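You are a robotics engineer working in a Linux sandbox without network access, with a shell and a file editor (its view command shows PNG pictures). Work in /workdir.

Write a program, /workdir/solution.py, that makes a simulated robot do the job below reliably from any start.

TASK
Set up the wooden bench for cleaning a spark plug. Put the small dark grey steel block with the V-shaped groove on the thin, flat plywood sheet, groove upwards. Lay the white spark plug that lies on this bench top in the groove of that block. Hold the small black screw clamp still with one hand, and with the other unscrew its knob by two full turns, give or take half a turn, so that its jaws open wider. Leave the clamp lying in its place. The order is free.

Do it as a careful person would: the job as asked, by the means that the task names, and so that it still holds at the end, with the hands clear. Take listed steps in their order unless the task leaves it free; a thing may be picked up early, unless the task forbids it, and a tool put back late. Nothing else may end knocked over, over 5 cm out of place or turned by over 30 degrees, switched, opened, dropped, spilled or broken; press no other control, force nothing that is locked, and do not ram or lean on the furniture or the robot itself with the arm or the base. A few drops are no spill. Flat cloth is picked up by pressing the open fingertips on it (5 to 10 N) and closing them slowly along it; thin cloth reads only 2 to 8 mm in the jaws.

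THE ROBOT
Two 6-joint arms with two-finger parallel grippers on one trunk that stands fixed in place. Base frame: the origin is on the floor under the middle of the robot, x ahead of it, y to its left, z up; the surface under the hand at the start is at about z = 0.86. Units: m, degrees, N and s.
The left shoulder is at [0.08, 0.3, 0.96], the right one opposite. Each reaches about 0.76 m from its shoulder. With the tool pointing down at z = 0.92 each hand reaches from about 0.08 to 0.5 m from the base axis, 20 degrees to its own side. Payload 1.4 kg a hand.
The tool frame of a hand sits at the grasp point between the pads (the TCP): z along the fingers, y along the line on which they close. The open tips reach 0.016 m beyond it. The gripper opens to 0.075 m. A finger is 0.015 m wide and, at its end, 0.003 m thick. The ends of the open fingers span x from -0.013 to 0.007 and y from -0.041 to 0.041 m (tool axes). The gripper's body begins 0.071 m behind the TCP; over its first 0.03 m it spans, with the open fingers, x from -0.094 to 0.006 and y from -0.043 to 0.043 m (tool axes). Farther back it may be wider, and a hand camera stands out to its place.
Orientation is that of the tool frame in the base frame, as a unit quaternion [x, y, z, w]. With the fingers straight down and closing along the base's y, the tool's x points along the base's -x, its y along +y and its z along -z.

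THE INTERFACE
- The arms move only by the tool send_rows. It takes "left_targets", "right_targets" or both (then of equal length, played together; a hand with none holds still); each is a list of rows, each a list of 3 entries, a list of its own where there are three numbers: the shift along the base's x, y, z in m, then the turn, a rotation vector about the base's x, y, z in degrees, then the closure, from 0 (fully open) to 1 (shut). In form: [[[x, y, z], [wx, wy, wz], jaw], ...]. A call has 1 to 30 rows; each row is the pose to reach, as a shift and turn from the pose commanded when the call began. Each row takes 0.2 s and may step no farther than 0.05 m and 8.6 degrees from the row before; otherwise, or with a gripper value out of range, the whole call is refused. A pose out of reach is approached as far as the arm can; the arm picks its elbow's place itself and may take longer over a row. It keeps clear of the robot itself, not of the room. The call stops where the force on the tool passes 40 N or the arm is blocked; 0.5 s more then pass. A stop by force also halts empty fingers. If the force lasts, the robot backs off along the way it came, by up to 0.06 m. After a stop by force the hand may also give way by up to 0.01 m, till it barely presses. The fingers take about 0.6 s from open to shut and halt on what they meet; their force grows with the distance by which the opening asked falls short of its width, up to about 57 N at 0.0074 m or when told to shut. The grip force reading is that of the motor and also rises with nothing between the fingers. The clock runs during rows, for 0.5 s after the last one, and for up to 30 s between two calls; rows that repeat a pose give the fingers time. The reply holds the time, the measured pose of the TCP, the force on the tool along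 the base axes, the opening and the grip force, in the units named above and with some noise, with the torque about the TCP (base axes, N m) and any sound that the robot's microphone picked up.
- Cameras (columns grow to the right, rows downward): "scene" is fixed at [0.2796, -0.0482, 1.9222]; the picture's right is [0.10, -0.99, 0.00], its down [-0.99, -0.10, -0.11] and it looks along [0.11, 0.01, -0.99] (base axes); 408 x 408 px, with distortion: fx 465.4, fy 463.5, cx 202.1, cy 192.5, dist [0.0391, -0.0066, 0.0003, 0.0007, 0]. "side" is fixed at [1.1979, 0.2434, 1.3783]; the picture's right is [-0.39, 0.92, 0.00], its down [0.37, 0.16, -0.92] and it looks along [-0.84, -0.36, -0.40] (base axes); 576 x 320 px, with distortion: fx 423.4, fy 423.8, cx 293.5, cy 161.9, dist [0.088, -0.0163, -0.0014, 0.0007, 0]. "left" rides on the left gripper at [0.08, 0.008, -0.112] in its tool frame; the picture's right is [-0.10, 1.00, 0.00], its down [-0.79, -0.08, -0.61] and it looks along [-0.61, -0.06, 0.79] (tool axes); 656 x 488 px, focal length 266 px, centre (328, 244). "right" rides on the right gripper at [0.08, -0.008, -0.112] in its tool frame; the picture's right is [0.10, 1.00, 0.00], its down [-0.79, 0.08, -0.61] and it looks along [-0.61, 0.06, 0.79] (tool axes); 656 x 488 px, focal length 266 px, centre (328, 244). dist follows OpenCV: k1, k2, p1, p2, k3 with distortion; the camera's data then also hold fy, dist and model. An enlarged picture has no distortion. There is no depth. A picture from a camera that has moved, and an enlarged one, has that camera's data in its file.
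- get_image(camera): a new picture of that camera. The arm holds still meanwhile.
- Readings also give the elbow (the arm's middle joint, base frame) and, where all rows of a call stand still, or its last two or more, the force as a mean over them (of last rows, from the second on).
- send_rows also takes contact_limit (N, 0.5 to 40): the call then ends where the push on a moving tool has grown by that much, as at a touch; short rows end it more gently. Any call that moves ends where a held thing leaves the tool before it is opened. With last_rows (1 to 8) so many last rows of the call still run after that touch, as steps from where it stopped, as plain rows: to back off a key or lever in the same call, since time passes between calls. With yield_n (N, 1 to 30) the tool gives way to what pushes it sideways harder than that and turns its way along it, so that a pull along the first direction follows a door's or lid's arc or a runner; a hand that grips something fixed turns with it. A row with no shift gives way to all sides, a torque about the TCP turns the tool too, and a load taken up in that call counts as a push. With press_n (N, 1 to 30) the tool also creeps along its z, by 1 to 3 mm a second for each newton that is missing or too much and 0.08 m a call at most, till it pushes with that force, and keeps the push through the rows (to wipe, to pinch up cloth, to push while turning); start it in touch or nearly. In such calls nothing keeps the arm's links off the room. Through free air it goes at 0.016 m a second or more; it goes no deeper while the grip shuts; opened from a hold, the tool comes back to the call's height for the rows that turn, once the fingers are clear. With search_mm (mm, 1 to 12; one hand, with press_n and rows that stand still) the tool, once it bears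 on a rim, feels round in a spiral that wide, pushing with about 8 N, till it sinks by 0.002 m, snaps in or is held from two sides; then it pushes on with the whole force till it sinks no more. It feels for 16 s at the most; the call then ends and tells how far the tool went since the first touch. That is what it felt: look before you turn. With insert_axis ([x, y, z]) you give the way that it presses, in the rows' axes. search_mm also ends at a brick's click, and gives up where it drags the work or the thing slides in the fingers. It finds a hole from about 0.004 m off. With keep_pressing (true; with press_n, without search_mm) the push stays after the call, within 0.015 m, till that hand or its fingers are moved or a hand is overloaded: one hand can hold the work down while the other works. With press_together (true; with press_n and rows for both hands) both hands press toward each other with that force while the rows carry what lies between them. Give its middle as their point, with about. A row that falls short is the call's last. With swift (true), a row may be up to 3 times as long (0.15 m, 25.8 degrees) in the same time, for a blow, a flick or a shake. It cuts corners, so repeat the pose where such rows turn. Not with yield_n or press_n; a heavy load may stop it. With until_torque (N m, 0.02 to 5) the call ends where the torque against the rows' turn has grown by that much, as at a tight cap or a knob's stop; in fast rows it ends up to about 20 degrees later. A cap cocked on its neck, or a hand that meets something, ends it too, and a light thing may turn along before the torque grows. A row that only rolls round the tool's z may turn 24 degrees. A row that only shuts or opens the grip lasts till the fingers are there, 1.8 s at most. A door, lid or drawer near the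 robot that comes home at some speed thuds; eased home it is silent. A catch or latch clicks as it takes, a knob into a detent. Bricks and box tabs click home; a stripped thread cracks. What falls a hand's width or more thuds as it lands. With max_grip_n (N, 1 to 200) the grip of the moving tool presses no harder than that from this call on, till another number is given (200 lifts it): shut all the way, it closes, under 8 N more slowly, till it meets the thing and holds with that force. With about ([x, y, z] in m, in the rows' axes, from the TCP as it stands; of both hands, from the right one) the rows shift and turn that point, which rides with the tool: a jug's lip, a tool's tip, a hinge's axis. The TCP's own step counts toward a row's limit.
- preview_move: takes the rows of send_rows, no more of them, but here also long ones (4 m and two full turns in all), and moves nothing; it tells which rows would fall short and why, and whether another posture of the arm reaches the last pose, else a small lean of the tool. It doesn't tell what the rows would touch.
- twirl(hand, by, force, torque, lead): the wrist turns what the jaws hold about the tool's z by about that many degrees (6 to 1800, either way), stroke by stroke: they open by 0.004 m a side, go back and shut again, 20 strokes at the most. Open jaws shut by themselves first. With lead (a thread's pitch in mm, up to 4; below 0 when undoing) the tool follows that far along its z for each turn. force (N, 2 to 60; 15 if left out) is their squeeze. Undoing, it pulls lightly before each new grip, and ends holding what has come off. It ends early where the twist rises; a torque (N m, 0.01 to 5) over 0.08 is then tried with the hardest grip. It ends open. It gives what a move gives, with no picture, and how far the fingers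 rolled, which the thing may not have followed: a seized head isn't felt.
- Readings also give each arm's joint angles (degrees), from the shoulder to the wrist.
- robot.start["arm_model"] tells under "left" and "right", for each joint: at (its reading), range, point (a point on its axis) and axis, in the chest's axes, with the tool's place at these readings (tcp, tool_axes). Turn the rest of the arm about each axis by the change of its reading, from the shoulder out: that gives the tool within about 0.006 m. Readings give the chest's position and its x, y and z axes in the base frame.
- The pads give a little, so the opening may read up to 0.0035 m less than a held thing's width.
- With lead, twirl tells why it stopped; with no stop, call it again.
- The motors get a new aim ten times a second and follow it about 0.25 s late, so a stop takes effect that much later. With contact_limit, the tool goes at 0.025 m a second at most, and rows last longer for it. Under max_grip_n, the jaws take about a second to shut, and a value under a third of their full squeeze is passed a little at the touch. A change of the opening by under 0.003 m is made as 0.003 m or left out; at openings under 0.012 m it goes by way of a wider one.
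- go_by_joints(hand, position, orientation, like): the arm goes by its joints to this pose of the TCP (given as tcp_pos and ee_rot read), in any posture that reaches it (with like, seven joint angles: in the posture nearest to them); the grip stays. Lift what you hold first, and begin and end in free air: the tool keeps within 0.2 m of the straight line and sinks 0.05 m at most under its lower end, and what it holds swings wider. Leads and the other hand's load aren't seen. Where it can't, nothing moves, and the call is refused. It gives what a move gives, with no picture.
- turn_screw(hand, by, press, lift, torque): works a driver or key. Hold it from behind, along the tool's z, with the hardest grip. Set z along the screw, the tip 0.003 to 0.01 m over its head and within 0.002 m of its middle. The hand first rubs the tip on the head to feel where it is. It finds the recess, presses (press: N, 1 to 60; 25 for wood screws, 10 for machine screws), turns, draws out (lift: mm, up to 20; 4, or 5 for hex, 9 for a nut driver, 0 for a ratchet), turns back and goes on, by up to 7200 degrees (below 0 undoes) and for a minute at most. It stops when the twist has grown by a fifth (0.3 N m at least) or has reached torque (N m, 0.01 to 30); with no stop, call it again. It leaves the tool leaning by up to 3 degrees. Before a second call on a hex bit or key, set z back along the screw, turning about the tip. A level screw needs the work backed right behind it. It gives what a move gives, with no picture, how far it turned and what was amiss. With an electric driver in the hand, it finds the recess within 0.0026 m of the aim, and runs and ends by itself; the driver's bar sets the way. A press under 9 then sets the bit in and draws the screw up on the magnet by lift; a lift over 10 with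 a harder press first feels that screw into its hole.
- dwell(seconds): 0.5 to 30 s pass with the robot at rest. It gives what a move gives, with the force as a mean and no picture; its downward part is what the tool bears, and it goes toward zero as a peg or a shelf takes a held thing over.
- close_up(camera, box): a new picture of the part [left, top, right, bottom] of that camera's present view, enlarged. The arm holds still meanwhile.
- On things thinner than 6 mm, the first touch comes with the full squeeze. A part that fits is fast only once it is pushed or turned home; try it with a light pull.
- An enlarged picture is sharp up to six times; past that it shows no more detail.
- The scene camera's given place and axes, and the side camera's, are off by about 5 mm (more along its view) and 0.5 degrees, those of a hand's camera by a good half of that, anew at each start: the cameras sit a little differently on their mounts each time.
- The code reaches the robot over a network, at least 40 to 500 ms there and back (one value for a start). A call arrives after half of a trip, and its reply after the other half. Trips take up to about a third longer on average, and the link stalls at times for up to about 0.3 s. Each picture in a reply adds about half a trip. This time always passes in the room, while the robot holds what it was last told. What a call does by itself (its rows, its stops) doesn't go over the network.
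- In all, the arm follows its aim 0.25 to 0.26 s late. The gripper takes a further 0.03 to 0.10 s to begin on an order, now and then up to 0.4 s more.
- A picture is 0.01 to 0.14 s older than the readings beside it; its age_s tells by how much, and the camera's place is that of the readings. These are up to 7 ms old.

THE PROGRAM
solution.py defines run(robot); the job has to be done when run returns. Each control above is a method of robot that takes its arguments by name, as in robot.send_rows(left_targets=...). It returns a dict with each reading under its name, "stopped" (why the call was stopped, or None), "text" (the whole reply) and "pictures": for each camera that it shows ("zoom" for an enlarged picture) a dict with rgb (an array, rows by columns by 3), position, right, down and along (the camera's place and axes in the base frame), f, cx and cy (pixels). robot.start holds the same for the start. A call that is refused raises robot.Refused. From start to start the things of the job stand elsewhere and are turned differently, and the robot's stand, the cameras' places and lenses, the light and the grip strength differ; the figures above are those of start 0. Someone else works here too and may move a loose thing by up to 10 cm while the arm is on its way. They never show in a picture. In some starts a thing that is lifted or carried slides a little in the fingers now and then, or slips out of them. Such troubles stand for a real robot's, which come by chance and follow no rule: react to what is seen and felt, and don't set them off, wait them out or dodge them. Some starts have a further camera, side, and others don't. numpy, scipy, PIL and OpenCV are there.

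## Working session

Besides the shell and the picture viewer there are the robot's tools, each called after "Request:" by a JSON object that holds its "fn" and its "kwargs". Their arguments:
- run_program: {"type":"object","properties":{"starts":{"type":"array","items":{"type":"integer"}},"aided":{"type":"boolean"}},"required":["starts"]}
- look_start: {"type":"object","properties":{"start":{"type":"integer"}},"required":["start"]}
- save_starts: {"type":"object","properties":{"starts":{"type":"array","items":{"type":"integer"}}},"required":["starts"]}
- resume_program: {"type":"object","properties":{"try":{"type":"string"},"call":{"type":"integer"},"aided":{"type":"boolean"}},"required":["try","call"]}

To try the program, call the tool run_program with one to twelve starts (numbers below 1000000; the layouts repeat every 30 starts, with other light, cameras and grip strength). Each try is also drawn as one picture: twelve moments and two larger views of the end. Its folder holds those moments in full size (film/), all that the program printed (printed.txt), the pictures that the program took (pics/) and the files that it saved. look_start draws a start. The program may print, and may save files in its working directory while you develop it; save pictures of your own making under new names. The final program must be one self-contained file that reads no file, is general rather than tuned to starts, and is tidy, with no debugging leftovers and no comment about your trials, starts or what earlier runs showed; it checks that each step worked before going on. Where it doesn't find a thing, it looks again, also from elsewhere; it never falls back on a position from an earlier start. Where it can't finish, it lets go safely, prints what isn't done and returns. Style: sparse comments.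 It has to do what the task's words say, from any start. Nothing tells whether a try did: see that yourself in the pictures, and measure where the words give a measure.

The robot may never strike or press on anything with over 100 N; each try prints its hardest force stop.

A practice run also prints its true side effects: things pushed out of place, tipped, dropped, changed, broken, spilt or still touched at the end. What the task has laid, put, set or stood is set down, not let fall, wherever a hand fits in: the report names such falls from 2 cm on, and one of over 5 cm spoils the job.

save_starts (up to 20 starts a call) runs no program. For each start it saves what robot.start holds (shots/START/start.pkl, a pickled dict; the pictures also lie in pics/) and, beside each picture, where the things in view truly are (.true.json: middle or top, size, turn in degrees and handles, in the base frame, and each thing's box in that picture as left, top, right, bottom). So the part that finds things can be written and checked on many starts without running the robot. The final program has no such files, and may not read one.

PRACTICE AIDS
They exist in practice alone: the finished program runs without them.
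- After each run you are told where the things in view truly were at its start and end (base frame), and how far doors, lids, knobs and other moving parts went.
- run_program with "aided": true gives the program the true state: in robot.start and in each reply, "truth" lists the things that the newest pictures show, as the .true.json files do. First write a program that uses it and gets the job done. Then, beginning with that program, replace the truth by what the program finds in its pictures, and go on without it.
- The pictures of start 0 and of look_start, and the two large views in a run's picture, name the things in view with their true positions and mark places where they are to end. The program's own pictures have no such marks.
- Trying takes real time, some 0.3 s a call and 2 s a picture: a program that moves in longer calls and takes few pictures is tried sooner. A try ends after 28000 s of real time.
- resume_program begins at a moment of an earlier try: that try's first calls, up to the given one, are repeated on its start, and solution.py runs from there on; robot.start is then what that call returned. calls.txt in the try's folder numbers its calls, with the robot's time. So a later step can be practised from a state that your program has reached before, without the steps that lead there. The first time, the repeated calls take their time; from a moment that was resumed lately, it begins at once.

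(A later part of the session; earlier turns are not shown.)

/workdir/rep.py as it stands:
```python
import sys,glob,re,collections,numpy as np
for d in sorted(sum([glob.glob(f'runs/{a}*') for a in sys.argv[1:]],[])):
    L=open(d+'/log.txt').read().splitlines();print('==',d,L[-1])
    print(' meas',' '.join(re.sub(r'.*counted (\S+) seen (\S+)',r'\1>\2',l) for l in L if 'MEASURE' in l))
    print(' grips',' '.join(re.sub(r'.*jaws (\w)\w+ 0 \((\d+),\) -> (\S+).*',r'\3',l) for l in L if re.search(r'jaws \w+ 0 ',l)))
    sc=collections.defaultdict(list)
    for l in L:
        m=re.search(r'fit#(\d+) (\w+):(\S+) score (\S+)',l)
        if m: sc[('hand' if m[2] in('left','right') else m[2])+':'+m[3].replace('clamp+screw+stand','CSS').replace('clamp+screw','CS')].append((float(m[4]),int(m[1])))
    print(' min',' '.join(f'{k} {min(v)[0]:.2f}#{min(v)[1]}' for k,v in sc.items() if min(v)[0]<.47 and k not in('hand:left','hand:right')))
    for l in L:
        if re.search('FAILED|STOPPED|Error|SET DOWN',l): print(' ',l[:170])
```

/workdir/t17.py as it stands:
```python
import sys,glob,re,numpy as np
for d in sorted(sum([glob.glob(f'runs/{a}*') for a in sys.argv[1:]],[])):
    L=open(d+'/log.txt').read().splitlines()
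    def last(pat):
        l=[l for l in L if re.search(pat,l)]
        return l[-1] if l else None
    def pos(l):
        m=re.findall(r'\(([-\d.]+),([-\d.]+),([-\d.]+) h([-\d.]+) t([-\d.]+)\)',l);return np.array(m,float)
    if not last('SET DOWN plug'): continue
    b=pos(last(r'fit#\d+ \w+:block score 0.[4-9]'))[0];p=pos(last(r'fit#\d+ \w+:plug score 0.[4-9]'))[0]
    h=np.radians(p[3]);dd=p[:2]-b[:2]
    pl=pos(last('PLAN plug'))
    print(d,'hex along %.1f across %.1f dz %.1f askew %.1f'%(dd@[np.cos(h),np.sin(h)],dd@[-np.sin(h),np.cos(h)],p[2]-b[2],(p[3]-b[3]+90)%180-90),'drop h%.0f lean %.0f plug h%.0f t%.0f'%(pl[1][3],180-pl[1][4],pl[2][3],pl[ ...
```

```bash
cd /workdir; cp -r src src_028; python rep.py 028 | cut -c1-200 | grep -v grips; python t17.py 028
```

```text
== runs/028_start100 [281 t589] cpu 59.330176974
 meas 0.00>0.00 3.30>3.18 6.00>5.90 5.90>5.90 5.90>6.07
 min scene:block 0.40#30 hand:block 0.33#35
  [177 t405] STOPPED stopped in row 7 (right hand): the held thing left the tool; the commanded pose is now the measured one
  [177 t405] FAILED the right arm was stopped: stopped in row 7 (right hand): the held thing left the tool; the commanded pose is now the measured one
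  [212 t472] SET DOWN block (502.0,-334.8,866.0 h40.2 t0.0) in hand [-0.16 -0.01 -0.81] [-0.26 -0.46 -0.08] width 0.05
  [237 t521] SET DOWN plug (438.9,0.0,869.0 h180.0 t0.0) in hand [-1.14  0.01 -3.74] [-0.12  0.27 -0.1 ] width 0.0201
  [263 t571] SET DOWN plug (509.3,-325.0,894.5 h-140.0 t0.3) in hand [ 0.73 -0.01  1.02] [-0.5   0.04  0.25] width 0.0201
== runs/028_start101 [204 t476] cpu 38.737361248
 meas 0.00>0.00 3.30>3.09 6.00>5.97 5.97>6.01 6.01>6.02
 min scene:block 0.43#21
  [164 t404] SET DOWN block (555.6,-52.2,865.9 h-13.0 t0.0) in hand [-1.    0.35 -0.82] [-0.61  0.36  0.03] width 0.0219
  [188 t458] SET DOWN plug (566.9,-53.3,894.5 h166.9 t0.3) in hand [ 0.17  0.06 -0.21] [ 0.11  0.08 -0.11] width 0.0201
== runs/028_start102 [223 t495] cpu 38.081421526
 meas 0.00>0.00 3.30>3.09 6.00>5.98 5.98>5.98 5.98>6.00
 min 
  [174 t417] SET DOWN block (602.1,-246.1,866.0 h9.9 t0.1) in hand [-0.59  0.19 -2.22] [-0.4   2.03 -0.2 ] width 0.0219
  [204 t474] SET DOWN plug (611.3,-243.9,894.3 h-170.4 t0.3) in hand [-2.   -0.01 -3.3 ] [-0.34 -0.49 -0.39] width 0.02
== runs/028_start103 [224 t510] cpu 41.512843923
 meas 0.00>0.00 3.30>2.92 6.00>5.84 5.84>6.18 6.18>6.18
 min 
  [178 t433] SET DOWN block (546.1,-268.0,866.0 h3.7 t0.2) in hand [1.49 0.08 4.74] [-0.42  1.91 -0.37] width 0.0218
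  [206 t490] SET DOWN plug (556.7,-266.9,894.4 h-176.4 t0.1) in hand [-1.91  0.04 -1.76] [-0.09 -0.26 -0.17] width 0.0201
== runs/028_start104 [268 t694] cpu 58.552201768
 meas 0.00>0.00 3.30>3.14 6.00>5.66 5.66>5.92 5.92>5.97
 min scene:block 0.02#42 hand:block 0.05#40
  [163 t460] STOPPED stopped in row 5 (right hand): the held thing left the tool; the commanded pose is now the measured one
  [163 t460] FAILED the right arm was stopped: stopped in row 5 (right hand): the held thing left the tool; the commanded pose is now the measured one
  [184 t508] FAILED the block is not where it was
  [223 t605] SET DOWN block (580.1,-311.4,866.0 h-2.3 t0.2) in hand [-0.25 -0.01 -3.01] [-0.27  1.42 -0.24] width 0.0218
  [248 t666] SET DOWN plug (569.2,-310.3,894.6 h-3.2 t0.3) in hand [-0.94  0.08  0.15] [-0.75  1.95 -0.43] width 0.0197
== runs/028_start105 [214 t547] cpu 40.712755205
 meas 0.00>0.00 3.30>3.10 6.00>5.87 5.87>5.94 5.94>5.99
 min 
  [171 t468] SET DOWN block (549.4,-364.6,866.0 h169.3 t0.1) in hand [1.38 0.02 1.78] [ 0.23 -0.53 -0.27] width 0.0218
  [195 t523] SET DOWN plug (539.8,-363.1,894.4 h-10.7 t14.9) in hand [ 0.25  0.02 -0.72] [0.45 0.16 0.15] width 0.0193
== runs/028_start106 [276 t696] cpu 70.289812289
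 meas 0.00>0.00 3.30>3.15 6.00>5.81 5.81>5.84 5.84>5.85
 min scene:plug 0.03#40 hand:plug 0.05#41
  [163 t440] SET DOWN block (524.8,-242.3,865.8 h52.4 t0.2) in hand [ 1.93 -0.05  1.18] [ 0.35 -0.93 -0.09] width 0.0498
  [179 t480] FAILED the plug is not where it was
  [204 t547] STOPPED stopped in row 7 (left hand): the held thing left the tool; the commanded pose is now the measured one
  [204 t547] FAILED the left arm was stopped: stopped in row 7 (left hand): the held thing left the tool; the commanded pose is now the measured one
  [232 t614] SET DOWN plug (505.6,0.0,869.0 h180.0 t0.0) in hand [-0.84  0.03 -2.44] [ 0.25 -0.09 -0.04] width 0.02
  [256 t669] SET DOWN plug (530.9,-232.8,894.2 h-127.8 t0.2) in hand [-1.16 -0.01 -2.08] [-0.23 -0.14  0.07] width 0.02
== runs/028_start93 [279 t589] cpu 61.60362821
 meas 0.00>0.00 3.30>3.34 6.00>5.91 5.91>5.83 5.83>5.82
 min scene:block 0.04#37 side:block 0.35#44 hand:block 0.05#35
  [168 t385] FAILED the block is not where it was
  [229 t504] SET DOWN block (514.6,-116.0,865.7 h-52.0 t0.3) in hand [ 0.94 -0.07 -0.99] [ 0.45  0.38 -0.1 ] width 0.0217
  [260 t571] SET DOWN plug (520.1,-122.6,894.3 h127.9 t0.2) in hand [ 1.26  0.09 -0.48] [-0.19 -0.69 -0.11] width 0.02
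== runs/028_start96 [280 t640] cpu 58.856234098
 meas 0.00>0.00 0.00>-0.06 3.24>3.11 6.00>5.88 5.88>5.90 5.90>6.02
 min hand:CSS 0.40#11 scene:block 0.18#36 hand:block 0.05#34
  [27 t67] FAILED the clamp is not where it was
  [174 t438] FAILED the block is not where it was
  [207 t512] SET DOWN block (546.9,-256.6,866.1 h13.2 t0.1) in hand [-2.09 -0.05 -1.66] [-0.28  1.37 -0.29] width 0.0218
  [233 t563] SET DOWN plug (545.6,160.0,869.0 h-120.0 t0.0) in hand [0.47 0.06 1.77] [-0.52 -0.93  0.05] width 0.0191
  [262 t621] SET DOWN plug (554.8,-254.4,894.5 h-166.9 t30.0) in hand [2.26 0.06 1.24] [0.41 1.38 0.31] width 0.0175
== runs/028_start97 [242 t519] cpu 47.235606599
 meas 0.00>0.00 3.30>3.36 6.00>5.98 5.98>5.86 5.86>5.86
 min hand:block 0.17#24
  [197 t442] SET DOWN block (406.4,-92.1,865.9 h-126.4 t0.1) in hand [-1.72  0.2   0.76] [-0.09  0.3  -0.18] width 0.0218
  [222 t495] SET DOWN plug (411.2,-85.0,894.5 h-126.1 t15.0) in hand [ 0.27 -0.1  -0.83] [ 0.36 -0.16  0.22] width 0.0201
== runs/028_start98 [225 t515] cpu 38.884532617
 meas 0.00>0.00 3.30>3.25 6.00>5.99 5.99>5.97 5.97>6.00
 min scene:block 0.46#21
  [174 t420] SET DOWN block (527.0,-104.4,866.0 h144.0 t0.0) in hand [-0.94 -0.19 -1.72] [ 0.72 -0.2   0.  ] width 0.0218
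  [206 t491] SET DOWN plug (521.5,-100.1,894.8 h-35.9 t0.2) in hand [ 2.37 -0.31  0.9 ] [0.56 3.34 0.73] width 0.0199
== runs/028_start99 [217 t487] cpu 42.859292814
 meas 0.00>0.00 3.30>3.14 6.00>5.79 5.79>5.82 5.82>5.90
 min 
  [166 t402] SET DOWN block (453.3,-93.4,866.0 h139.5 t0.0) in hand [-2.38 -0.05 -2.31] [ 0.09  2.36 -0.02] width 0.0218
  [197 t463] SET DOWN plug (461.7,-100.0,894.6 h139.9 t14.8) in hand [-1.12  0.04 -1.21] [-0.23  0.2  -0.23] width 0.02
runs/028_start100 hex along -11.9 across -1.2 dz 28.3 askew 0.4 drop h-140 lean 15 plug h-140 t0  [ 0.73 -0.01  1.02] [-0.5   0.04  0.25] width 0.0201
runs/028_start101 hex along -13.2 across -0.4 dz 28.6 askew -3.8 drop h167 lean 45 plug h167 t0  [ 0.17  0.06 -0.21] [ 0.11  0.08 -0.11] width 0.0201
runs/028_start102 hex along -13.1 across -1.1 dz 28.3 askew 0.6 drop h-170 lean 45 plug h-170 t0  [-2.   -0.01 -3.3 ] [-0.34 -0.49 -0.39] width 0.02
runs/028_start103 hex along -9.3 across -1.1 dz 28.6 askew -0.1 drop h-176 lean 30 plug h-176 t0  [-1.91  0.04 -1.76] [-0.09 -0.26 -0.17] width 0.0201
runs/028_start104 hex along -5.4 across 2.1 dz 28.5 askew -2.7 drop h177 lean 45 plug h-3 t0  [-0.94  0.08  0.15] [-0.75  1.95 -0.43] width 0.0197
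runs/028_start105 hex along -7.1 across -1.2 dz 28.3 askew 2.1 drop h169 lean 30 plug h-11 t15  [ 0.25  0.02 -0.72] [0.45 0.16 0.15] width 0.0193
runs/028_start106 hex along -9.1 across 0.8 dz 28.6 askew 0.0 drop h-128 lean 30 plug h-128 t0  [-1.16 -0.01 -2.08] [-0.23 -0.14  0.07] width 0.02
runs/028_start93 hex along -11.3 across -1.0 dz 28.6 askew 0.6 drop h128 lean 45 plug h128 t0  [ 1.26  0.09 -0.48] [-0.19 -0.69 -0.11] width 0.02
runs/028_start96 hex along -8.9 across 0.5 dz 28.5 askew -0.6 drop h-167 lean 45 plug h-167 t30  [2.26 0.06 1.24] [0.41 1.38 0.31] width 0.0175
runs/028_start97 hex along -9.7 across 1.0 dz 28.6 askew 1.3 drop h54 lean 15 plug h-126 t15  [ 0.27 -0.1  -0.83] [ 0.36 -0.16  0.22] width 0.0201
runs/028_start98 hex along -6.2 across 0.8 dz 29.0 askew 0.0 drop h144 lean 45 plug h-36 t0  [ 2.37 -0.31  0.9 ] [0.56 3.34 0.73] width 0.0199
runs/028_start99 hex along -10.4 across 1.6 dz 29.0 askew -0.5 drop h148 lean 33 plug h140 t15  [-1.12  0.04 -1.21] [-0.23  0.2  -0.23] width 0.02
```

```bash
cd /workdir && cat src/a_geom.py src/c_vision.py src/d_chain.py
```

```text
"""Set a bench up for cleaning a spark plug: V-block onto the plywood, plug into its groove,
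and the screw clamp opened by two turns."""
import itertools
from contextlib import suppress
from typing import NamedTuple

import cv2
import numpy as np
from scipy.spatial import ConvexHull
from scipy.spatial.transform import Rotation

MM = 0.001
UP = np.array([0.0, 0.0, 1.0])


class Failed(Exception):
    """A step could not be done."""


# ---------------------------------------------------------------- poses (4 x 4 matrices)

def unit(v):
    v = np.asarray(v, float)
    return v / np.maximum(np.linalg.norm(v, axis=-1, keepdims=True), 1e-12)


def pose(position=(0, 0, 0), rotation=None):
    T = np.eye(4)
    T[:3, 3] = position
    if rotation is not None:
        T[:3, :3] = rotation
    return T


def turn(rotvec):
    return cv2.Rodrigues(np.asarray(rotvec, float))[0]


def rotvec(R):
    return Rotation.from_matrix(R[:3, :3]).as_rotvec()


def spin(axis, degrees):
    return pose(rotation=turn(np.eye(3)['xyz'.index(axis)] * np.radians(degrees)))


def shift(x=0.0, y=0.0, z=0.0):
    return pose((x, y, z))


def inverse(T):
    return pose(-T[:3, :3].T @ T[:3, 3], T[:3, :3].T)


def apply(T, points):
    return np.asarray(points) @ T[:3, :3].T + T[:3, 3]


def nudged(T, step):
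    """T shifted by step[:3] and turned about its own origin by step[3:], both in the outer axes."""
    return pose(T[:3, 3] + step[:3], turn(step[3:]) @ T[:3, :3])


def difference(A, B):
    """The step that nudges B to A."""
    return np.r_[A[:3, 3] - B[:3, 3], rotvec(A[:3, :3] @ B[:3, :3].T)]


def all_nudged(poses, steps):
    return [nudged(T, step) for T, step in zip(poses, steps.reshape(-1, 6))]


def differences(these, those):
    return np.concatenate([difference(A, B) for A, B in zip(these, those)])


def distance(A, B):
    """Metres and degrees between two poses."""
    step = difference(A, B)
    return np.linalg.norm(step[:3]), np.degrees(np.linalg.norm(step[3:]))


def heading(T):
    return np.degrees(np.arctan2(T[1, 0], T[0, 0]))


def tilt(T):
    return np.degrees(np.arccos(np.clip(T[2, 2], -1, 1)))


def skew(v):
    return np.array([[0, -v[2], v[1]], [v[2], 0, -v[0]], [-v[1], v[0], 0]])


# ---------------------------------------------------------------- pictures

CONTRAST = {DARK: np.float32([0.6, 0.4, 0]), WHITE: np.float32([0, -0.3, -0.7]), STEEL: np.float32([1.2, 0, -0.8])}
# How much an edge counts even if it lacks the contrast that its tone has against wood.
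LENIENCE = {DARK: 0.3, WHITE: 0.3, STEEL: 0.9}
WARMTH = np.float32([1, 0, -1])


class View:
    """A picture without distortion, and its camera's pose (x right, y down, z along)."""

    def __init__(self, picture, camera=None):
        self.f, self.centre = picture['f'], np.array([picture['cx'], picture['cy']])
        self.rgb = picture['rgb']
        if 'dist' in picture:
            lens = np.array([[self.f, 0, self.centre[0]], [0, picture['fy'], self.centre[1]], [0, 0, 1]])
            ideal = lens.copy()
            ideal[1, 1] = self.f
            self.rgb = cv2.undistort(self.rgb, lens, np.asarray(picture['dist'], float), None, ideal)
        axes = np.array([picture['right'], picture['down'], picture['along']]).T
        self.pose = pose(picture['position'], Rotation.from_matrix(axes).as_matrix())
        self.size = np.array(self.rgb.shape[1::-1])
        self.level = np.log(self.rgb.astype(np.float32) + 25)
        self.covered = np.zeros(self.rgb.shape[:2], np.uint8)
        self.camera, self.cache = camera, {}

    def pixels(self, points):
        """Pixels of points that are given in the camera's axes."""
        return self.centre - 0.5 + self.f * points[..., :2] / np.maximum(points[..., 2:], 1e-3)

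    def levelled(self, camera, middle, radius, grain):
        """What the camera at that pose shows round a point, redrawn as if it looked straight down."""
        eye, count = camera[:3, 3], int(radius / grain)
        steps = (np.arange(2 * count) + 0.5 - count) * grain
        across, down = np.meshgrid(steps, steps)
        points = apply(inverse(camera), middle + np.stack([across, -down, 0 * down], -1))
        at = self.pixels(points).astype(np.float32)
        rgb = cv2.remap(self.rgb, at[..., 0], at[..., 1], cv2.INTER_LINEAR, borderMode=cv2.BORDER_REPLICATE)
        view = View(dict(rgb=rgb, f=(eye[2] - middle[2]) / grain, position=eye,
                         cx=count + (eye[0] - middle[0]) / grain, cy=count - (eye[1] - middle[1]) / grain,
                         right=(1, 0, 0), down=(0, -1, 0), along=(0, 0, -1)))
        view.covered[~(self.shows(at.reshape(-1, 2)).reshape(across.shape) & (points[..., 2] > 0.02))] = 1
        return view

    def cover(self, corners):
        """Mark what a convex body (camera's axes) hides."""
        corners = corners[corners[:, 2] > 0.015]
        if len(corners) >= 3:
            at = np.clip(self.pixels(corners), -20000, 20000).round().astype(np.int32)
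            cv2.fillConvexPoly(self.covered, cv2.convexHull(at), 1)

    def shows(self, pixels, margin=3):
        inside = ((pixels >= margin) & (pixels < self.size - 1 - margin)).all(-1)
        u, v = np.clip(pixels, 0, self.size - 1).astype(int).T
        return inside & (self.covered[v, u] == 0)

    def slopes(self, blur):
        if blur not in self.cache:
            smooth = cv2.GaussianBlur(self.level, (0, 0), blur)
            self.cache[blur] = [cv2.Sobel(smooth, -1, 1 - k, k, scale=blur * 2.5 / 8) for k in (0, 1)]
        return self.cache[blur]

    def edges(self, shape, T, screens=()):
        """The edges of a shape at T (camera's axes), behind screens that are (shape, pose) too."""
        points, out, tones, outline = shape.edges(inverse(T)[:3, 3], (self.pose @ T)[2, :3])
        points, out = apply(T, points), out @ T[:3, :3].T
        free = points[:, 2] > 0.02
        for other, place in screens:
            back = inverse(place)
            free &= ~other.hit(back[:3, 3], apply(back, points), 1 - 1.5 * MM / max(T[2, 3], 0.05))
        at = self.pixels(points)
        return Edges(points, at, unit(self.pixels(points + 0.1 * MM * out) - at), tones, outline, free)


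class Edges(NamedTuple):
    points: np.ndarray
    pixels: np.ndarray
    normals: np.ndarray
    tones: np.ndarray
    outline: np.ndarray
    free: np.ndarray

    def only(self, keep):
        return Edges(*(values[keep] for values in self))


class Group:
    """Shapes that are fitted together, and fixed screens (shape, pose) that may hide them."""

    def __init__(self, view, shapes, screens=()):
        self.view, self.shapes, self.screens = view, shapes, list(screens)

    def edges(self, poses):
        placed = list(zip(self.shapes, poses))
        return [self.view.edges(*one, placed[:k] + placed[k + 1:] + self.screens) for k, one in enumerate(placed)]

    def outline(self, poses):
        edges = Edges(*map(np.concatenate, zip(*self.edges(poses))))
        return edges.only(edges.outline & edges.free)

    def agreement(self, poses):
        """For each shape: how well the picture shows its outline (0 to 1), and the share of it that is in sight."""
        results = []
        for whole in self.edges(poses):
            edges = whole.only(self.view.shows(whole.pixels) & whole.outline & whole.free)
            if len(edges.points) < 10:
                results.append((0.0, 0.0))
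                continue
            pixel = self.view.f * MM / edges.points[:, 2].mean()
            steps = np.linspace(-1, 1, 5) * max(0.8, 0.4 * pixel)
            strength = profiles(self.view, edges, steps, 1.0 if pixel < 3 else 1.5)[0].max(1)
            results.append((strength.mean(), len(edges.points) / whole.outline.sum()))
        return np.array(results).T

    def fit(self, poses, priors, covariance, reaches):
        """Refine the poses so that the edges meet the picture's, searching the given mm to each side.

        priors and covariance tell what is expected. Returns the poses and their covariance."""
        stiffness = known = np.linalg.inv(covariance)
        for reach in reaches:
            clues = [(slice(6 * k, 6 * k + 6), Clues(self.view, shape, T, edges, reach))
                     for k, (shape, T, edges) in enumerate(zip(self.shapes, poses, self.edges(poses)))
                     if (self.view.shows(edges.pixels) & edges.free).sum() >= 10]
            step, drawn = np.zeros(len(known)), stiffness @ differences(priors, poses)
            for soft in (0.8, 0.6, 0.45):
                known, pull = stiffness.copy(), drawn.copy()
                for slot, clue in clues:
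                    firmness, force = clue.weigh(step[slot], soft)
                    known[slot, slot] += firmness
                    pull[slot] += force
                step = np.linalg.solve(known, pull)
            poses = all_nudged(poses, step)
        return poses, np.linalg.inv(known)


def edge_strength(across, along, tone, lenient=False):
    """0 to 1: how much the slopes across and along an edge look like the rim of a part with that tone."""
    size = np.sqrt((across ** 2).mean(-1))
    clean = size ** 2 / (size ** 2 + 3 * (along ** 2).mean(-1) + 1e-8)
    if tone != SHINY:
        size = np.maximum(across @ CONTRAST[tone], lenient * LENIENCE[tone] * size)
    return clean * size / (size + 0.1)


def profiles(view, edges, steps, blur):
    """Edge strength and plain contrast at the given steps along each normal."""
    normals, tones = edges.normals, edges.tones
    where = (edges.pixels[:, None] + normals[:, None] * steps[:, None]).astype(np.float32)
    du, dv = (cv2.remap(s, where[..., 0], where[..., 1], cv2.INTER_LINEAR) for s in view.slopes(blur))
    nu, nv = normals[:, None, :1], normals[:, None, 1:]
    across, along = du * nu + dv * nv, du * nv - dv * nu
    strength = np.zeros(across.shape[:2])
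    for tone in np.unique(tones):
        strength[tones == tone] = edge_strength(across[tones == tone], along[tones == tone], tone, True)
    return strength, np.sqrt((across ** 2).sum(-1))


class Clues:
    """Where the picture has edges near those of a shape at T, and how these move with the pose."""

    def __init__(self, view, shape, T, edges, reach):
        edges = edges.only(view.shows(edges.pixels) & edges.free)
        points, normals = edges.points, edges.normals
        pixel = view.f * MM / points[:, 2].mean()
        self.width = width = max(reach * pixel, 1.2)
        steps = np.linspace(-1.6, 1.6, 25) * width
        strength, contrast = profiles(view, edges, steps, 1.0 if width < 6 else 1.5 if width < 12 else 2.5)
        before, here, after = contrast[:, :-2], contrast[:, 1:-1], contrast[:, 2:]
        self.merit = strength[:, 1:-1] * ((here >= before) & (here > after))
        self.places = steps[1:-1] + (steps[1] - steps[0]) * np.clip(
            0.5 * (before - after) / np.minimum(before - 2 * here + after, -1e-9), -0.5, 0.5)
        lever = np.c_[normals, -(normals * points[:, :2]).sum(1) / points[:, 2]] * view.f / points[:, 2:]
        self.rate = np.c_[lever, np.cross(points - T[:3, 3], lever)]
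        error = max(0.12 * width, shape.error * pixel, 0.4)
        self.trust = np.where(edges.outline, 1, 0.4) * min(0.3, 25 / len(points)) / error ** 2
        self.swell = edges.outline * max(shape.error * pixel, 0.3)

    def weigh(self, step, soft):
        """The normal equations once the pose has made that step. The whole outline may be swollen or shrunk."""
        votes = self.merit ** 2 * np.exp(-0.5 * ((self.places - (self.rate @ step)[:, None]) / (soft * self.width)) ** 2)
        total = votes.sum(1)
        weight, aim = self.trust * total / (total + 0.1), (votes * self.places).sum(1) / (total + 1e-9)
        shared = weight * self.swell
        weighed = self.rate.T * weight - np.outer(self.rate.T @ shared, shared) / (shared @ self.swell + 1)
        return weighed @ self.rate, weighed @ aim


def on_wood(view, edges):
    """The share of a small shape's outline that has warm wood outside it and a solid of its own tone inside."""
    depths, tones = np.array([2.5, -2.5, -5, -8])[:, None, None] * MM, edges.tones
    places = edges.pixels + edges.normals * view.f * depths / edges.points[:, 2:]
    use = view.shows(places.reshape(-1, 2)).reshape(4, -1).all(0) & (tones != SHINY)
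    if use.sum() < 10:
        return 0.0
    if 'wood' not in view.cache:
        view.cache['wood'] = np.percentile(view.level[view.covered == 0][::7] @ WARMTH, 75), cv2.blur(view.level, (3, 3))
    wood, smooth = view.cache['wood']
    levels = smooth[tuple(places[:, use].round().astype(int).T[::-1])]
    contrast = ((levels[:, :1] - levels[:, 1:]) * np.array([CONTRAST[tone] for tone in tones[use]])[:, None]).sum(2)
    return np.mean((levels[:, 0] @ WARMTH > 0.45 * wood) * np.clip(contrast.min(1) / 0.2, 0, 1))


def search(view, outlines, radius, count, cell=1.0):
    """Slide the outlines over the picture by radius pixels at most, in steps of cell pixels.

    Returns the best as (score, the outline's number, pixel shift)."""
    size = np.round(view.size / cell).astype(int)
    scale = size / view.size
    small = cv2.GaussianBlur(cv2.resize(view.level, tuple(size), interpolation=cv2.INTER_AREA), (0, 0), 0.7)
    du, dv = (cv2.Sobel(small, -1, 1 - k, k, scale=0.3) for k in (0, 1))
    hidden = cv2.resize(view.covered, tuple(size), interpolation=cv2.INTER_NEAREST) > 0
    span = int(min(radius / cell, size.max())) + 1
    maps, found = {}, []

    def strength(tone, way):
        if (tone, way) not in maps:
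            nu, nv = np.float32(np.cos(way * np.pi / 12)), np.float32(np.sin(way * np.pi / 12))
            plain = edge_strength(du * nu + dv * nv, du * nv - dv * nu, tone)
            wide = 0.5 * (plain + cv2.dilate(plain, np.ones((3, 3), np.uint8)))
            wide = np.where(hidden, 0.2, wide - 0.7 * cv2.blur(plain, (15, 15))).astype(np.float32)
            maps[tone, way] = np.pad(wide, 2 * span, constant_values=0.15)
        return maps[tone, way]

    for number, (_, at, normals, tones, _, _) in enumerate(outlines):
        cells = np.round((at + 0.5) * scale - 0.5).astype(int) + span
        use = np.flatnonzero(((cells >= 0) & (cells < size + 2 * span)).all(1))
        if len(use) < 10:
            continue
        use = use[np.linspace(0, len(use) - 1, min(len(use), 150)).astype(int)]
        ways = np.round(np.arctan2(normals[:, 1], normals[:, 0]) * 12 / np.pi).astype(int) % 24
        score = np.zeros((2 * span + 1, 2 * span + 1), np.float32)
        for k in use:
            u, v = cells[k]
            score += strength(tones[k], ways[k])[v:v + 2 * span + 1, u:u + 2 * span + 1]
        for _ in range(2):
            v, u = np.unravel_index(score.argmax(), score.shape)
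            found.append((score[v, u] / len(use), number, (np.array([u, v]) - span) / scale))
            score[max(0, v - 6):v + 7, max(0, u - 6):u + 7] = -np.inf
    return sorted(found, key=lambda f: -f[0])[:count]


# ---------------------------------------------------------------- kinematics

class Chain:
    """An arm's six joints; the methods take and give batches."""

    def __init__(self, start, hand):
        model, chest = start['arm_model'][hand], np.array(start['chest position'])
        self.real = [k for k, axis in enumerate(model['axis']) if np.linalg.norm(axis) > 0.5]
        self.zero = np.radians(model['at'])[self.real]
        self.axes = unit(np.array(model['axis'])[self.real])
        self.points = np.array(model['point'])[self.real] + chest
        self.low, self.high = np.radians(model['range'])[self.real].T
        # With a nearly straight elbow the joints' friction reads as a large force on the tool.
        self.low[2] = np.radians(27)
        self.tool = pose(model['tcp'] + chest, Rotation.from_matrix(np.transpose(model['tool_axes'])).as_matrix())
        self.skews = [skew(axis) for axis in self.axes]
        fifth, sixth = apply(inverse(self.tool), self.points[4:])
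        self.wrist = np.r_[sixth[:2], fifth[2], 1]
        joints = np.vstack([self.points[1:4], (self.tool @ self.wrist)[:3]])
        self.length = np.linalg.norm(np.diff(joints, axis=0), axis=1).sum()

    def forward(self, q):
        """Tool poses, joint places and joint axes."""
        q = np.atleast_2d(q) - self.zero
        R, t = np.tile(np.eye(3), (len(q), 1, 1)), np.zeros((len(q), 3))
        points, axes = [], []
        for angle, point, axis, K in zip(q.T, self.points, self.axes, self.skews):
            points.append(R @ point + t)
            axes.append(R @ axis)
            R = R @ (np.eye(3) + np.sin(angle)[:, None, None] * K + (1 - np.cos(angle))[:, None, None] * (K @ K))
            t = points[-1] - R @ point
        T = np.tile(np.eye(4), (len(q), 1, 1))
        T[:, :3, :3], T[:, :3, 3] = R, t
        return T @ self.tool, np.stack(points, 1), np.stack(axes, 1)

    def pose(self, q):
        return self.forward(q)[0][0]

    def solve(self, targets, seed=None, margin=0.0, offset=0.0):
        """Joint angles for the tool poses, and which of them are reached with the margin to every limit."""
        targets = np.reshape(targets, (-1, 4, 4))
        if seed is None:
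            seed = self.guess(targets)
        q = np.broadcast_to(seed, (len(targets), 6)).copy()
        todo = np.arange(len(q))
        for _ in range(30):
            T, points, axes = self.forward(q[todo])
            twist = Rotation.from_matrix(targets[todo, :3, :3] @ T[:, :3, :3].transpose(0, 2, 1)).as_rotvec()
            miss = np.c_[targets[todo, :3, 3] - T[:, :3, 3], 0.2 * twist]
            far = np.linalg.norm(miss, axis=1) > 2e-5
            J = np.concatenate([np.cross(axes, T[:, None, :3, 3] - points), 0.2 * axes], 2)[far]
            todo = todo[far]
            if not len(todo):
                break
            step = np.linalg.solve(J @ J.transpose(0, 2, 1) + 2e-5 * np.eye(6), J @ miss[far, :, None])[..., 0]
            step *= np.minimum(1, 0.5 / np.abs(step).max(1, keepdims=True))
            q[todo] = np.clip(q[todo] + step, self.low + offset + margin, self.high + offset - margin)
        reached = np.ones(len(q), bool)
        reached[todo] = False
        return q, reached

    def near(self, targets):
        """A quick test that rules out poses which are far out of reach."""
        away = (targets @ self.wrist)[..., :3] - self.points[1]
        return (np.linalg.norm(away, axis=-1) < self.length) & ((unit(away) * targets[..., :3, 0]).sum(-1) < 0.7)

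    def guess(self, targets):
        """Seeds with the elbow up and the shoulder turned towards the wrist."""
        away = (targets @ self.wrist)[:, :3] - self.points[0]
        q = np.tile(np.radians([0, 30, 80, 40, 90, 0]), (len(targets), 1))
        q[:, 0] = np.arctan2(away[:, 1], away[:, 0]) * self.axes[0, 2]
        T = self.forward(q)[0]
        local = T[:, :3, :3].transpose(0, 2, 1) @ targets[:, :3, :3]
        roll = np.arctan2(local[:, 1, 0] - local[:, 0, 1], local[:, 0, 0] + local[:, 1, 1])
        q[:, 5] = np.clip(roll * np.sign(self.axes[5] @ self.tool[:3, 2]), -1.9, 1.9)
        return q
```

```bash
cd /workdir && grep -v "cand\|settle" runs/028_start104/log.txt | awk -F'[][ ]' '$2>=150 && $2<=215' | cut -c1-190; echo; grep -v "cand\|settle" runs/028_start96/log.txt | awk -F'[][ ]' '$2>=15 && $2<=42' | cut -c1-200
```

```text
[150 t422] PLAN block right cost 3.8 w0.022 pick (431.1,-26.4,883.0 h-110.5 t165.0)s5 drop (538.7,-304.0,889.2 h177.7 t165.1)s5 goal (541.4,-304.1,866.1 h-2.3 t0.1) final True askew 0
[152 t431] fit#25 right:block score 0.56 [0.56] [1.] step [-0.1 -0.3  0.3] [-0.   0.1 -0.1] at (432.3,-23.9,859.5 h69.6 t0.2) 0.2s
[152 t431] PLAN block right cost 3.8 w0.022 pick (431.1,-26.4,883.0 h-110.4 t165.0)s5 drop (538.8,-304.0,889.2 h177.7 t165.1)s5 goal (541.5,-304.1,866.1 h-2.3 t0.1) final True askew 0
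[154 t439] fit#26 right:block score 0.57 [0.57] [1.] step [ 1.2 -1.9 -0.8] [ 0.2 -0.1  0.2] at (430.5,-25.3,858.8 h69.3 t0.2) 0.1s
[156 t442] fit#27 right:block score 0.57 [0.57] [1.] step [1.7 0.1 0.3] [-0.   0.1  0.1] at (430.2,-23.5,859.7 h69.4 t0.1) 0.2s
[161 t454] jaws right 0 (30,) -> 21.8 grip 28.2 F [0.1, 0.1, -0.3] tool (429.7,-28.5,882.5 h-110.6 t165.3)s5
[163 t460] STOPPED stopped in row 5 (right hand): the held thing left the tool; the commanded pose is now the measured one
[163 t460] FAILED the right arm was stopped: stopped in row 5 (right hand): the held thing left the tool; the commanded pose is now the measured one
[164 t462] jaws right 40 () -> 40.0 grip 0.1 F [-0.6, -0.6, -0.5] tool (445.7,-68.1,926.6 h-121.1 t165.3)s5
[167 t472] fit#28 scene:sheet score 0.79 [0.79] [1.] step [-0.   0.1  0.1] [-0.1  0.2 -0. ] at (572.0,-251.2,859.9 h77.7 t0.2) 0.3s
[169 t472] fit#29 scene:block score 0.61 [0.61] [1.] step [0.  0.2 0.3] [ 0.2 -0.2 -0.6] at (446.2,-42.6,859.6 h60.6 t0.2) 0.2s
[170 t472] fit#30 scene:block score 0.58 [0.58] [1.] step [-0.3  0.4  0.1] [ 0.2 -0.3 -0.6] at (446.4,-42.2,885.8 h60.7 t179.8)s5 0.2s
[171 t472] fit#31 scene:block score 0.44 [0.44] [1.] step [ 0.2  2.5 -1. ] [ 0.  -0.1 -0.3] at (434.2,-35.7,871.0 h60.4 t90.0)s1 0.2s
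[172 t472] fit#32 scene:block score 0.44 [0.44] [1.] step [ 0.4  0.8 -0.3] [-0.  -0.1 -0.4] at (456.7,-48.7,870.9 h60.4 t90.0)s2 0.2s
[172 t472] find block scene True (445.8,-42.2,860.0 h60.6 t0.1) 1.6s
[175 t484] fit#33 right:block score 0.62 [0.62] [1.] step [-0.  -1.5  3.1] [ 0.   0.8 -0.4] at (445.7,-38.8,857.5 h60.9 t0.1) 0.2s
[176 t484] fit#34 right:block score 0.34 [0.34] [1.] step [-0.8 -0.  -0.2] [-0.2  0.3 -0.7] at (457.7,-47.8,871.1 h60.6 t90.6)s2 0.2s
[177 t484] fit#35 right:block score 0.33 [0.33] [1.] step [-0.7 -0.7 -2.9] [-0.1  1.  -0.6] at (433.6,-37.1,871.5 h61.1 t89.8)s1 0.2s
[178 t484] fit#36 right:block score 0.46 [0.46] [1.] step [-0.1  1.7  3.5] [-0.1  0.8 -0.5] at (443.5,-42.0,886.3 h61.0 t179.8)s5 0.2s
[179 t484] fit#37 right:block score 0.36 [0.36] [1.] step [ -1.9 -10.  -21. ] [ 0.2  0.5 -0.6] at (453.9,-54.5,869.7 h60.7 t90.4)s2 0.2s
[180 t484] fit#38 right:block score 0.61 [0.61] [1.] step [ -0.9  -7.5 -11.1] [ 0.1  0.6 -0.6] at (445.8,-38.8,857.3 h60.8 t0.3) 0.2s
[180 t484] find block right True (445.7,-38.4,860.0 h60.9 t0.0) 1.9s
[182 t498] fit#39 scene:plug score 0.60 [0.6] [1.] step [-0.5 -0.2  0.3] [0. 0. 0.] at (465.1,95.5,868.8 h-5.1 t0.0) 0.3s
[182 t498] PLAN block right cost 4.4 w0.022 pick (444.3,-40.8,883.1 h-119.1 t165.0)s5 drop (538.2,-303.9,889.2 h177.6 t165.1)s5 goal (540.9,-304.1,866.1 h-2.4 t0.1) final True askew 0
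[184 t508] fit#40 right:block score 0.05 [0.05] [1.] step [ 2.5 -0.3 -0.2] [ 0.   0.1 -0. ] at (443.4,-37.4,859.6 h60.9 t0.0) 0.1s
[184 t508] FAILED the block is not where it was
[187 t518] fit#41 scene:sheet score 0.79 [0.79] [1.] step [-0.  -0.   0.3] [-0.1  0.2 -0.1] at (572.2,-251.2,859.7 h77.6 t0.2) 0.5s
[188 t518] fit#42 scene:block score 0.02 [0.02] [1.] step [-2.1  0.4 -0.1] [-0.  -0.3 -0.8] at (447.2,-36.7,860.0 h61.7 t0.0) 0.2s
[190 t527] fit#43 right:block score 0.06 [0.06] [1.] step [-1.1 -0.4 -0.9] [ 0.1 -0.4  0.1] at (445.2,-39.8,860.0 h60.4 t0.0) 0.3s
[193 t535] fit#44 scene:block score 0.54 [0.58] [1.] step [-2.5 -6.5  2.8] [ 0.2  5.4 13.4] at (525.7,-3.0,859.9 h60.6 t0.2) 0.2s
[194 t535] fit#45 scene:block score 0.54 [0.58] [1.] step [-2.6 -6.4  2.9] [ 0.2  5.5 13.3] at (525.8,-2.9,885.7 h60.6 t179.8)s5 0.2s
[195 t535] fit#46 scene:block score 0.46 [0.5] [1.] step [-5.1 -4.5  2.1] [ 0.1  5.5 13.3] at (513.9,3.6,870.8 h60.6 t90.0)s1 0.2s
[196 t535] fit#47 scene:block score 0.27 [0.27] [0.99] step [-25.5  29.9 -12. ] [-0.  -0.1 -0.1] at (379.3,47.9,859.9 h90.1 t0.0) 0.3s
[197 t535] fit#48 scene:block score 0.42 [0.46] [1.] step [-0.3 -6.4  2.6] [ 0.1  5.5 13.2] at (536.5,-9.2,871.0 h60.7 t90.0)s2 0.2s
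[198 t535] fit#49 scene:block score 0.28 [0.29] [0.92] step [-29.5  34.7 -13.9] [-0.1 -0.2 -0.3] at (379.2,50.0,885.9 h90.4 t179.9)s5 0.2s
[199 t535] fit#50 scene:block score 0.30 [0.32] [0.78] step [-35.   39.8 -16. ] [-0.  -0.8 -2. ] at (379.8,44.2,859.9 h92.2 t0.0) 0.3s
[200 t535] fit#51 scene:block score 0.17 [0.17] [1.] step [ 0.  -1.   0.4] [ 0.  -0.7 -1.7] at (505.6,-8.8,885.0 h130.9 t90.0)s4 0.2s
[201 t535] fit#52 scene:block score 0.35 [0.41] [1.] step [-3.1 -7.1  2.8] [ -0.   -6.3 -15.6] at (526.5,-4.5,860.1 h54.3 t0.0) 0.2s
[201 t535] find block scene True (525.2,-1.7,860.0 h60.8 t0.1) 3.4s
[204 t553] fit#53 right:block score 0.60 [0.6] [1.] step [ 0.9 -0.5  2.8] [ 0.3  0.5 -0.6] at (528.8,-1.7,858.4 h60.7 t0.5) 0.2s
[205 t553] fit#54 right:block score 0.50 [0.5] [1.] step [ 2.1 -0.1  6.3] [ 0.4  0.4 -0.6] at (530.1,-1.1,883.4 h60.6 t179.4)s5 0.3s
[206 t553] fit#55 right:block score 0.35 [0.35] [1.] step [-0.4 -0.1 -3.2] [-0.3  1.1 -0.3] at (515.7,2.1,872.1 h61.1 t90.0)s1 0.3s
[206 t553] find block right True (529.6,-0.3,860.0 h60.6 t0.0) 1.4s
[208 t564] fit#56 scene:plug score 0.60 [0.6] [1.] step [-0.4  0.1  0.2] [ 0. -0. -0.] at (464.9,96.5,868.8 h-5.0 t0.0) 0.3s
[208 t564] PLAN block right cost 4.5 w0.022 pick (527.0,-4.8,882.1 h-119.4 t150.0)s5 drop (574.1,-310.8,888.1 h177.8 t150.1)s5 goal (579.3,-311.0,866.0 h-2.2 t0.1) final True askew 0
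[210 t575] fit#57 right:block score 0.56 [0.56] [1.] step [-0.4  0.9 -1. ] [ 0.2 -0.3 -0.1] at (529.1,-0.7,861.2 h60.4 t0.3) 0.2s
[210 t575] PLAN block right cost 4.5 w0.022 pick (526.9,-4.3,882.1 h-119.6 t150.1)s5 drop (574.2,-310.8,888.1 h177.8 t150.1)s5 goal (579.4,-311.0,866.0 h-2.2 t0.1) final True askew 0
[212 t582] fit#58 right:block score 0.57 [0.57] [1.] step [ 2.5  0.6 -0.4] [0.4 0.2 0. ] at (527.2,1.1,860.5 h60.5 t0.5) 0.1s
[214 t586] fit#59 right:block score 0.58 [0.59] [1.] step [ 2.9  1.3 -0.4] [ 0.2  0.3 -0.1] at (525.9,2.9,861.2 h61.0 t0.3) 0.1s

[15 t38] fit#7 right:clamp+screw+stand score 0.66 [0.73 0.56 0.74] [0.94 0.98 0.46] step [-1.2 -3.3 -1. ] [ 0.8 -0.3  0.1] at (651.2,45.5,941.0 h-0.6 t0.7) 1.5s
[17 t45] fit#8 right:clamp+screw+stand score 0.57 [0.49 0.55 0.7 ] [0.83 0.81 0.63] step [0.9 1.7 1. ] [-0.1 -0.   0.2] at (653.4,46.5,945.2 h-0.3 t0.1) 0.9s
[19 t49] fit#9 right:clamp+screw+stand score 0.64 [0.6  0.62 0.71] [0.84 0.62 0.64] step [ 0.8 -2.6  0.8] [0.2 0.1 0.1] at (651.4,50.0,944.7 h-0.1 t0.1) 0.7s
[24 t60] jaws right 0 (25,) -> 17.9 grip 21.3 F [5.0, 0.2, -0.2] tool (626.2,5.6,944.2 h159.8 t89.9)s1
[25 t60] fit#10 right:clamp+screw+stand score 0.63 [0.51 0.6  0.72] [0.42 0.63 0.76] step [ 1.3 -0.8  0.5] [ 0.3  0.  -0.1] at (651.8,48.5,945.3 h0.1 t0.1) 0.7s
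[27 t67] fit#11 left:clamp+screw+stand score 0.40 [0.4  0.24 0.74] [0.78 0.88 0.56] step [ 5.6  0.5 -0.3] [ 0.2 -0.8 -0. ] at (651.8,53.4,944.8 h-0.8 t0.2) 0.6s
[27 t67] FAILED the clamp is not where it was
[31 t79] jaws right 38 () -> 37.8 grip 0.0 F [-1.8, 0.1, 0.0] tool (628.6,1.1,943.0 h159.3 t90.1)s1
[35 t90] fit#12 scene:clamp score 0.73 [0.73] [1.] step [11.2 -3.2  0.5] [0.  0.2 0.7] at (654.4,36.5,943.6 h-0.7 t0.1) 0.7s
[36 t90] fit#13 scene:stand score 0.84 [0.84] [0.94] step [-4.   1.4 -0.1] [-0.   0.1  1.2] at (651.7,65.4,860.0 h-1.2 t0.0) 0.4s
[37 t90] fit#14 scene:clamp+screw score 0.69 [0.73 0.65] [0.97 1.  ] step [-0.   0.1 -0.4] [-0.  0.  0.] at (654.2,38.4,944.4 h-0.7 t0.0) 0.7s
[37 t90] MEASURE counted 0.00 seen -0.06
[39 t100] fit#15 left:clamp+screw+stand score 0.66 [0.63 0.62 0.78] [0.93 0.94 0.55] step [ 0.   1.  -0.4] [-0.1  0.3 -0.1] at (654.0,38.5,945.0 h-0.4 t0.2) 0.8s
[42 t115] fit#16 right:clamp+screw+stand score 0.60 [0.62 0.5  0.71] [0.95 0.9  0.61] step [-0.3 -0.5 -0.9] [-0.1 -0.   0.1] at (653.8,37.8,943.4 h-0.7 t0.1) 0.9s
```

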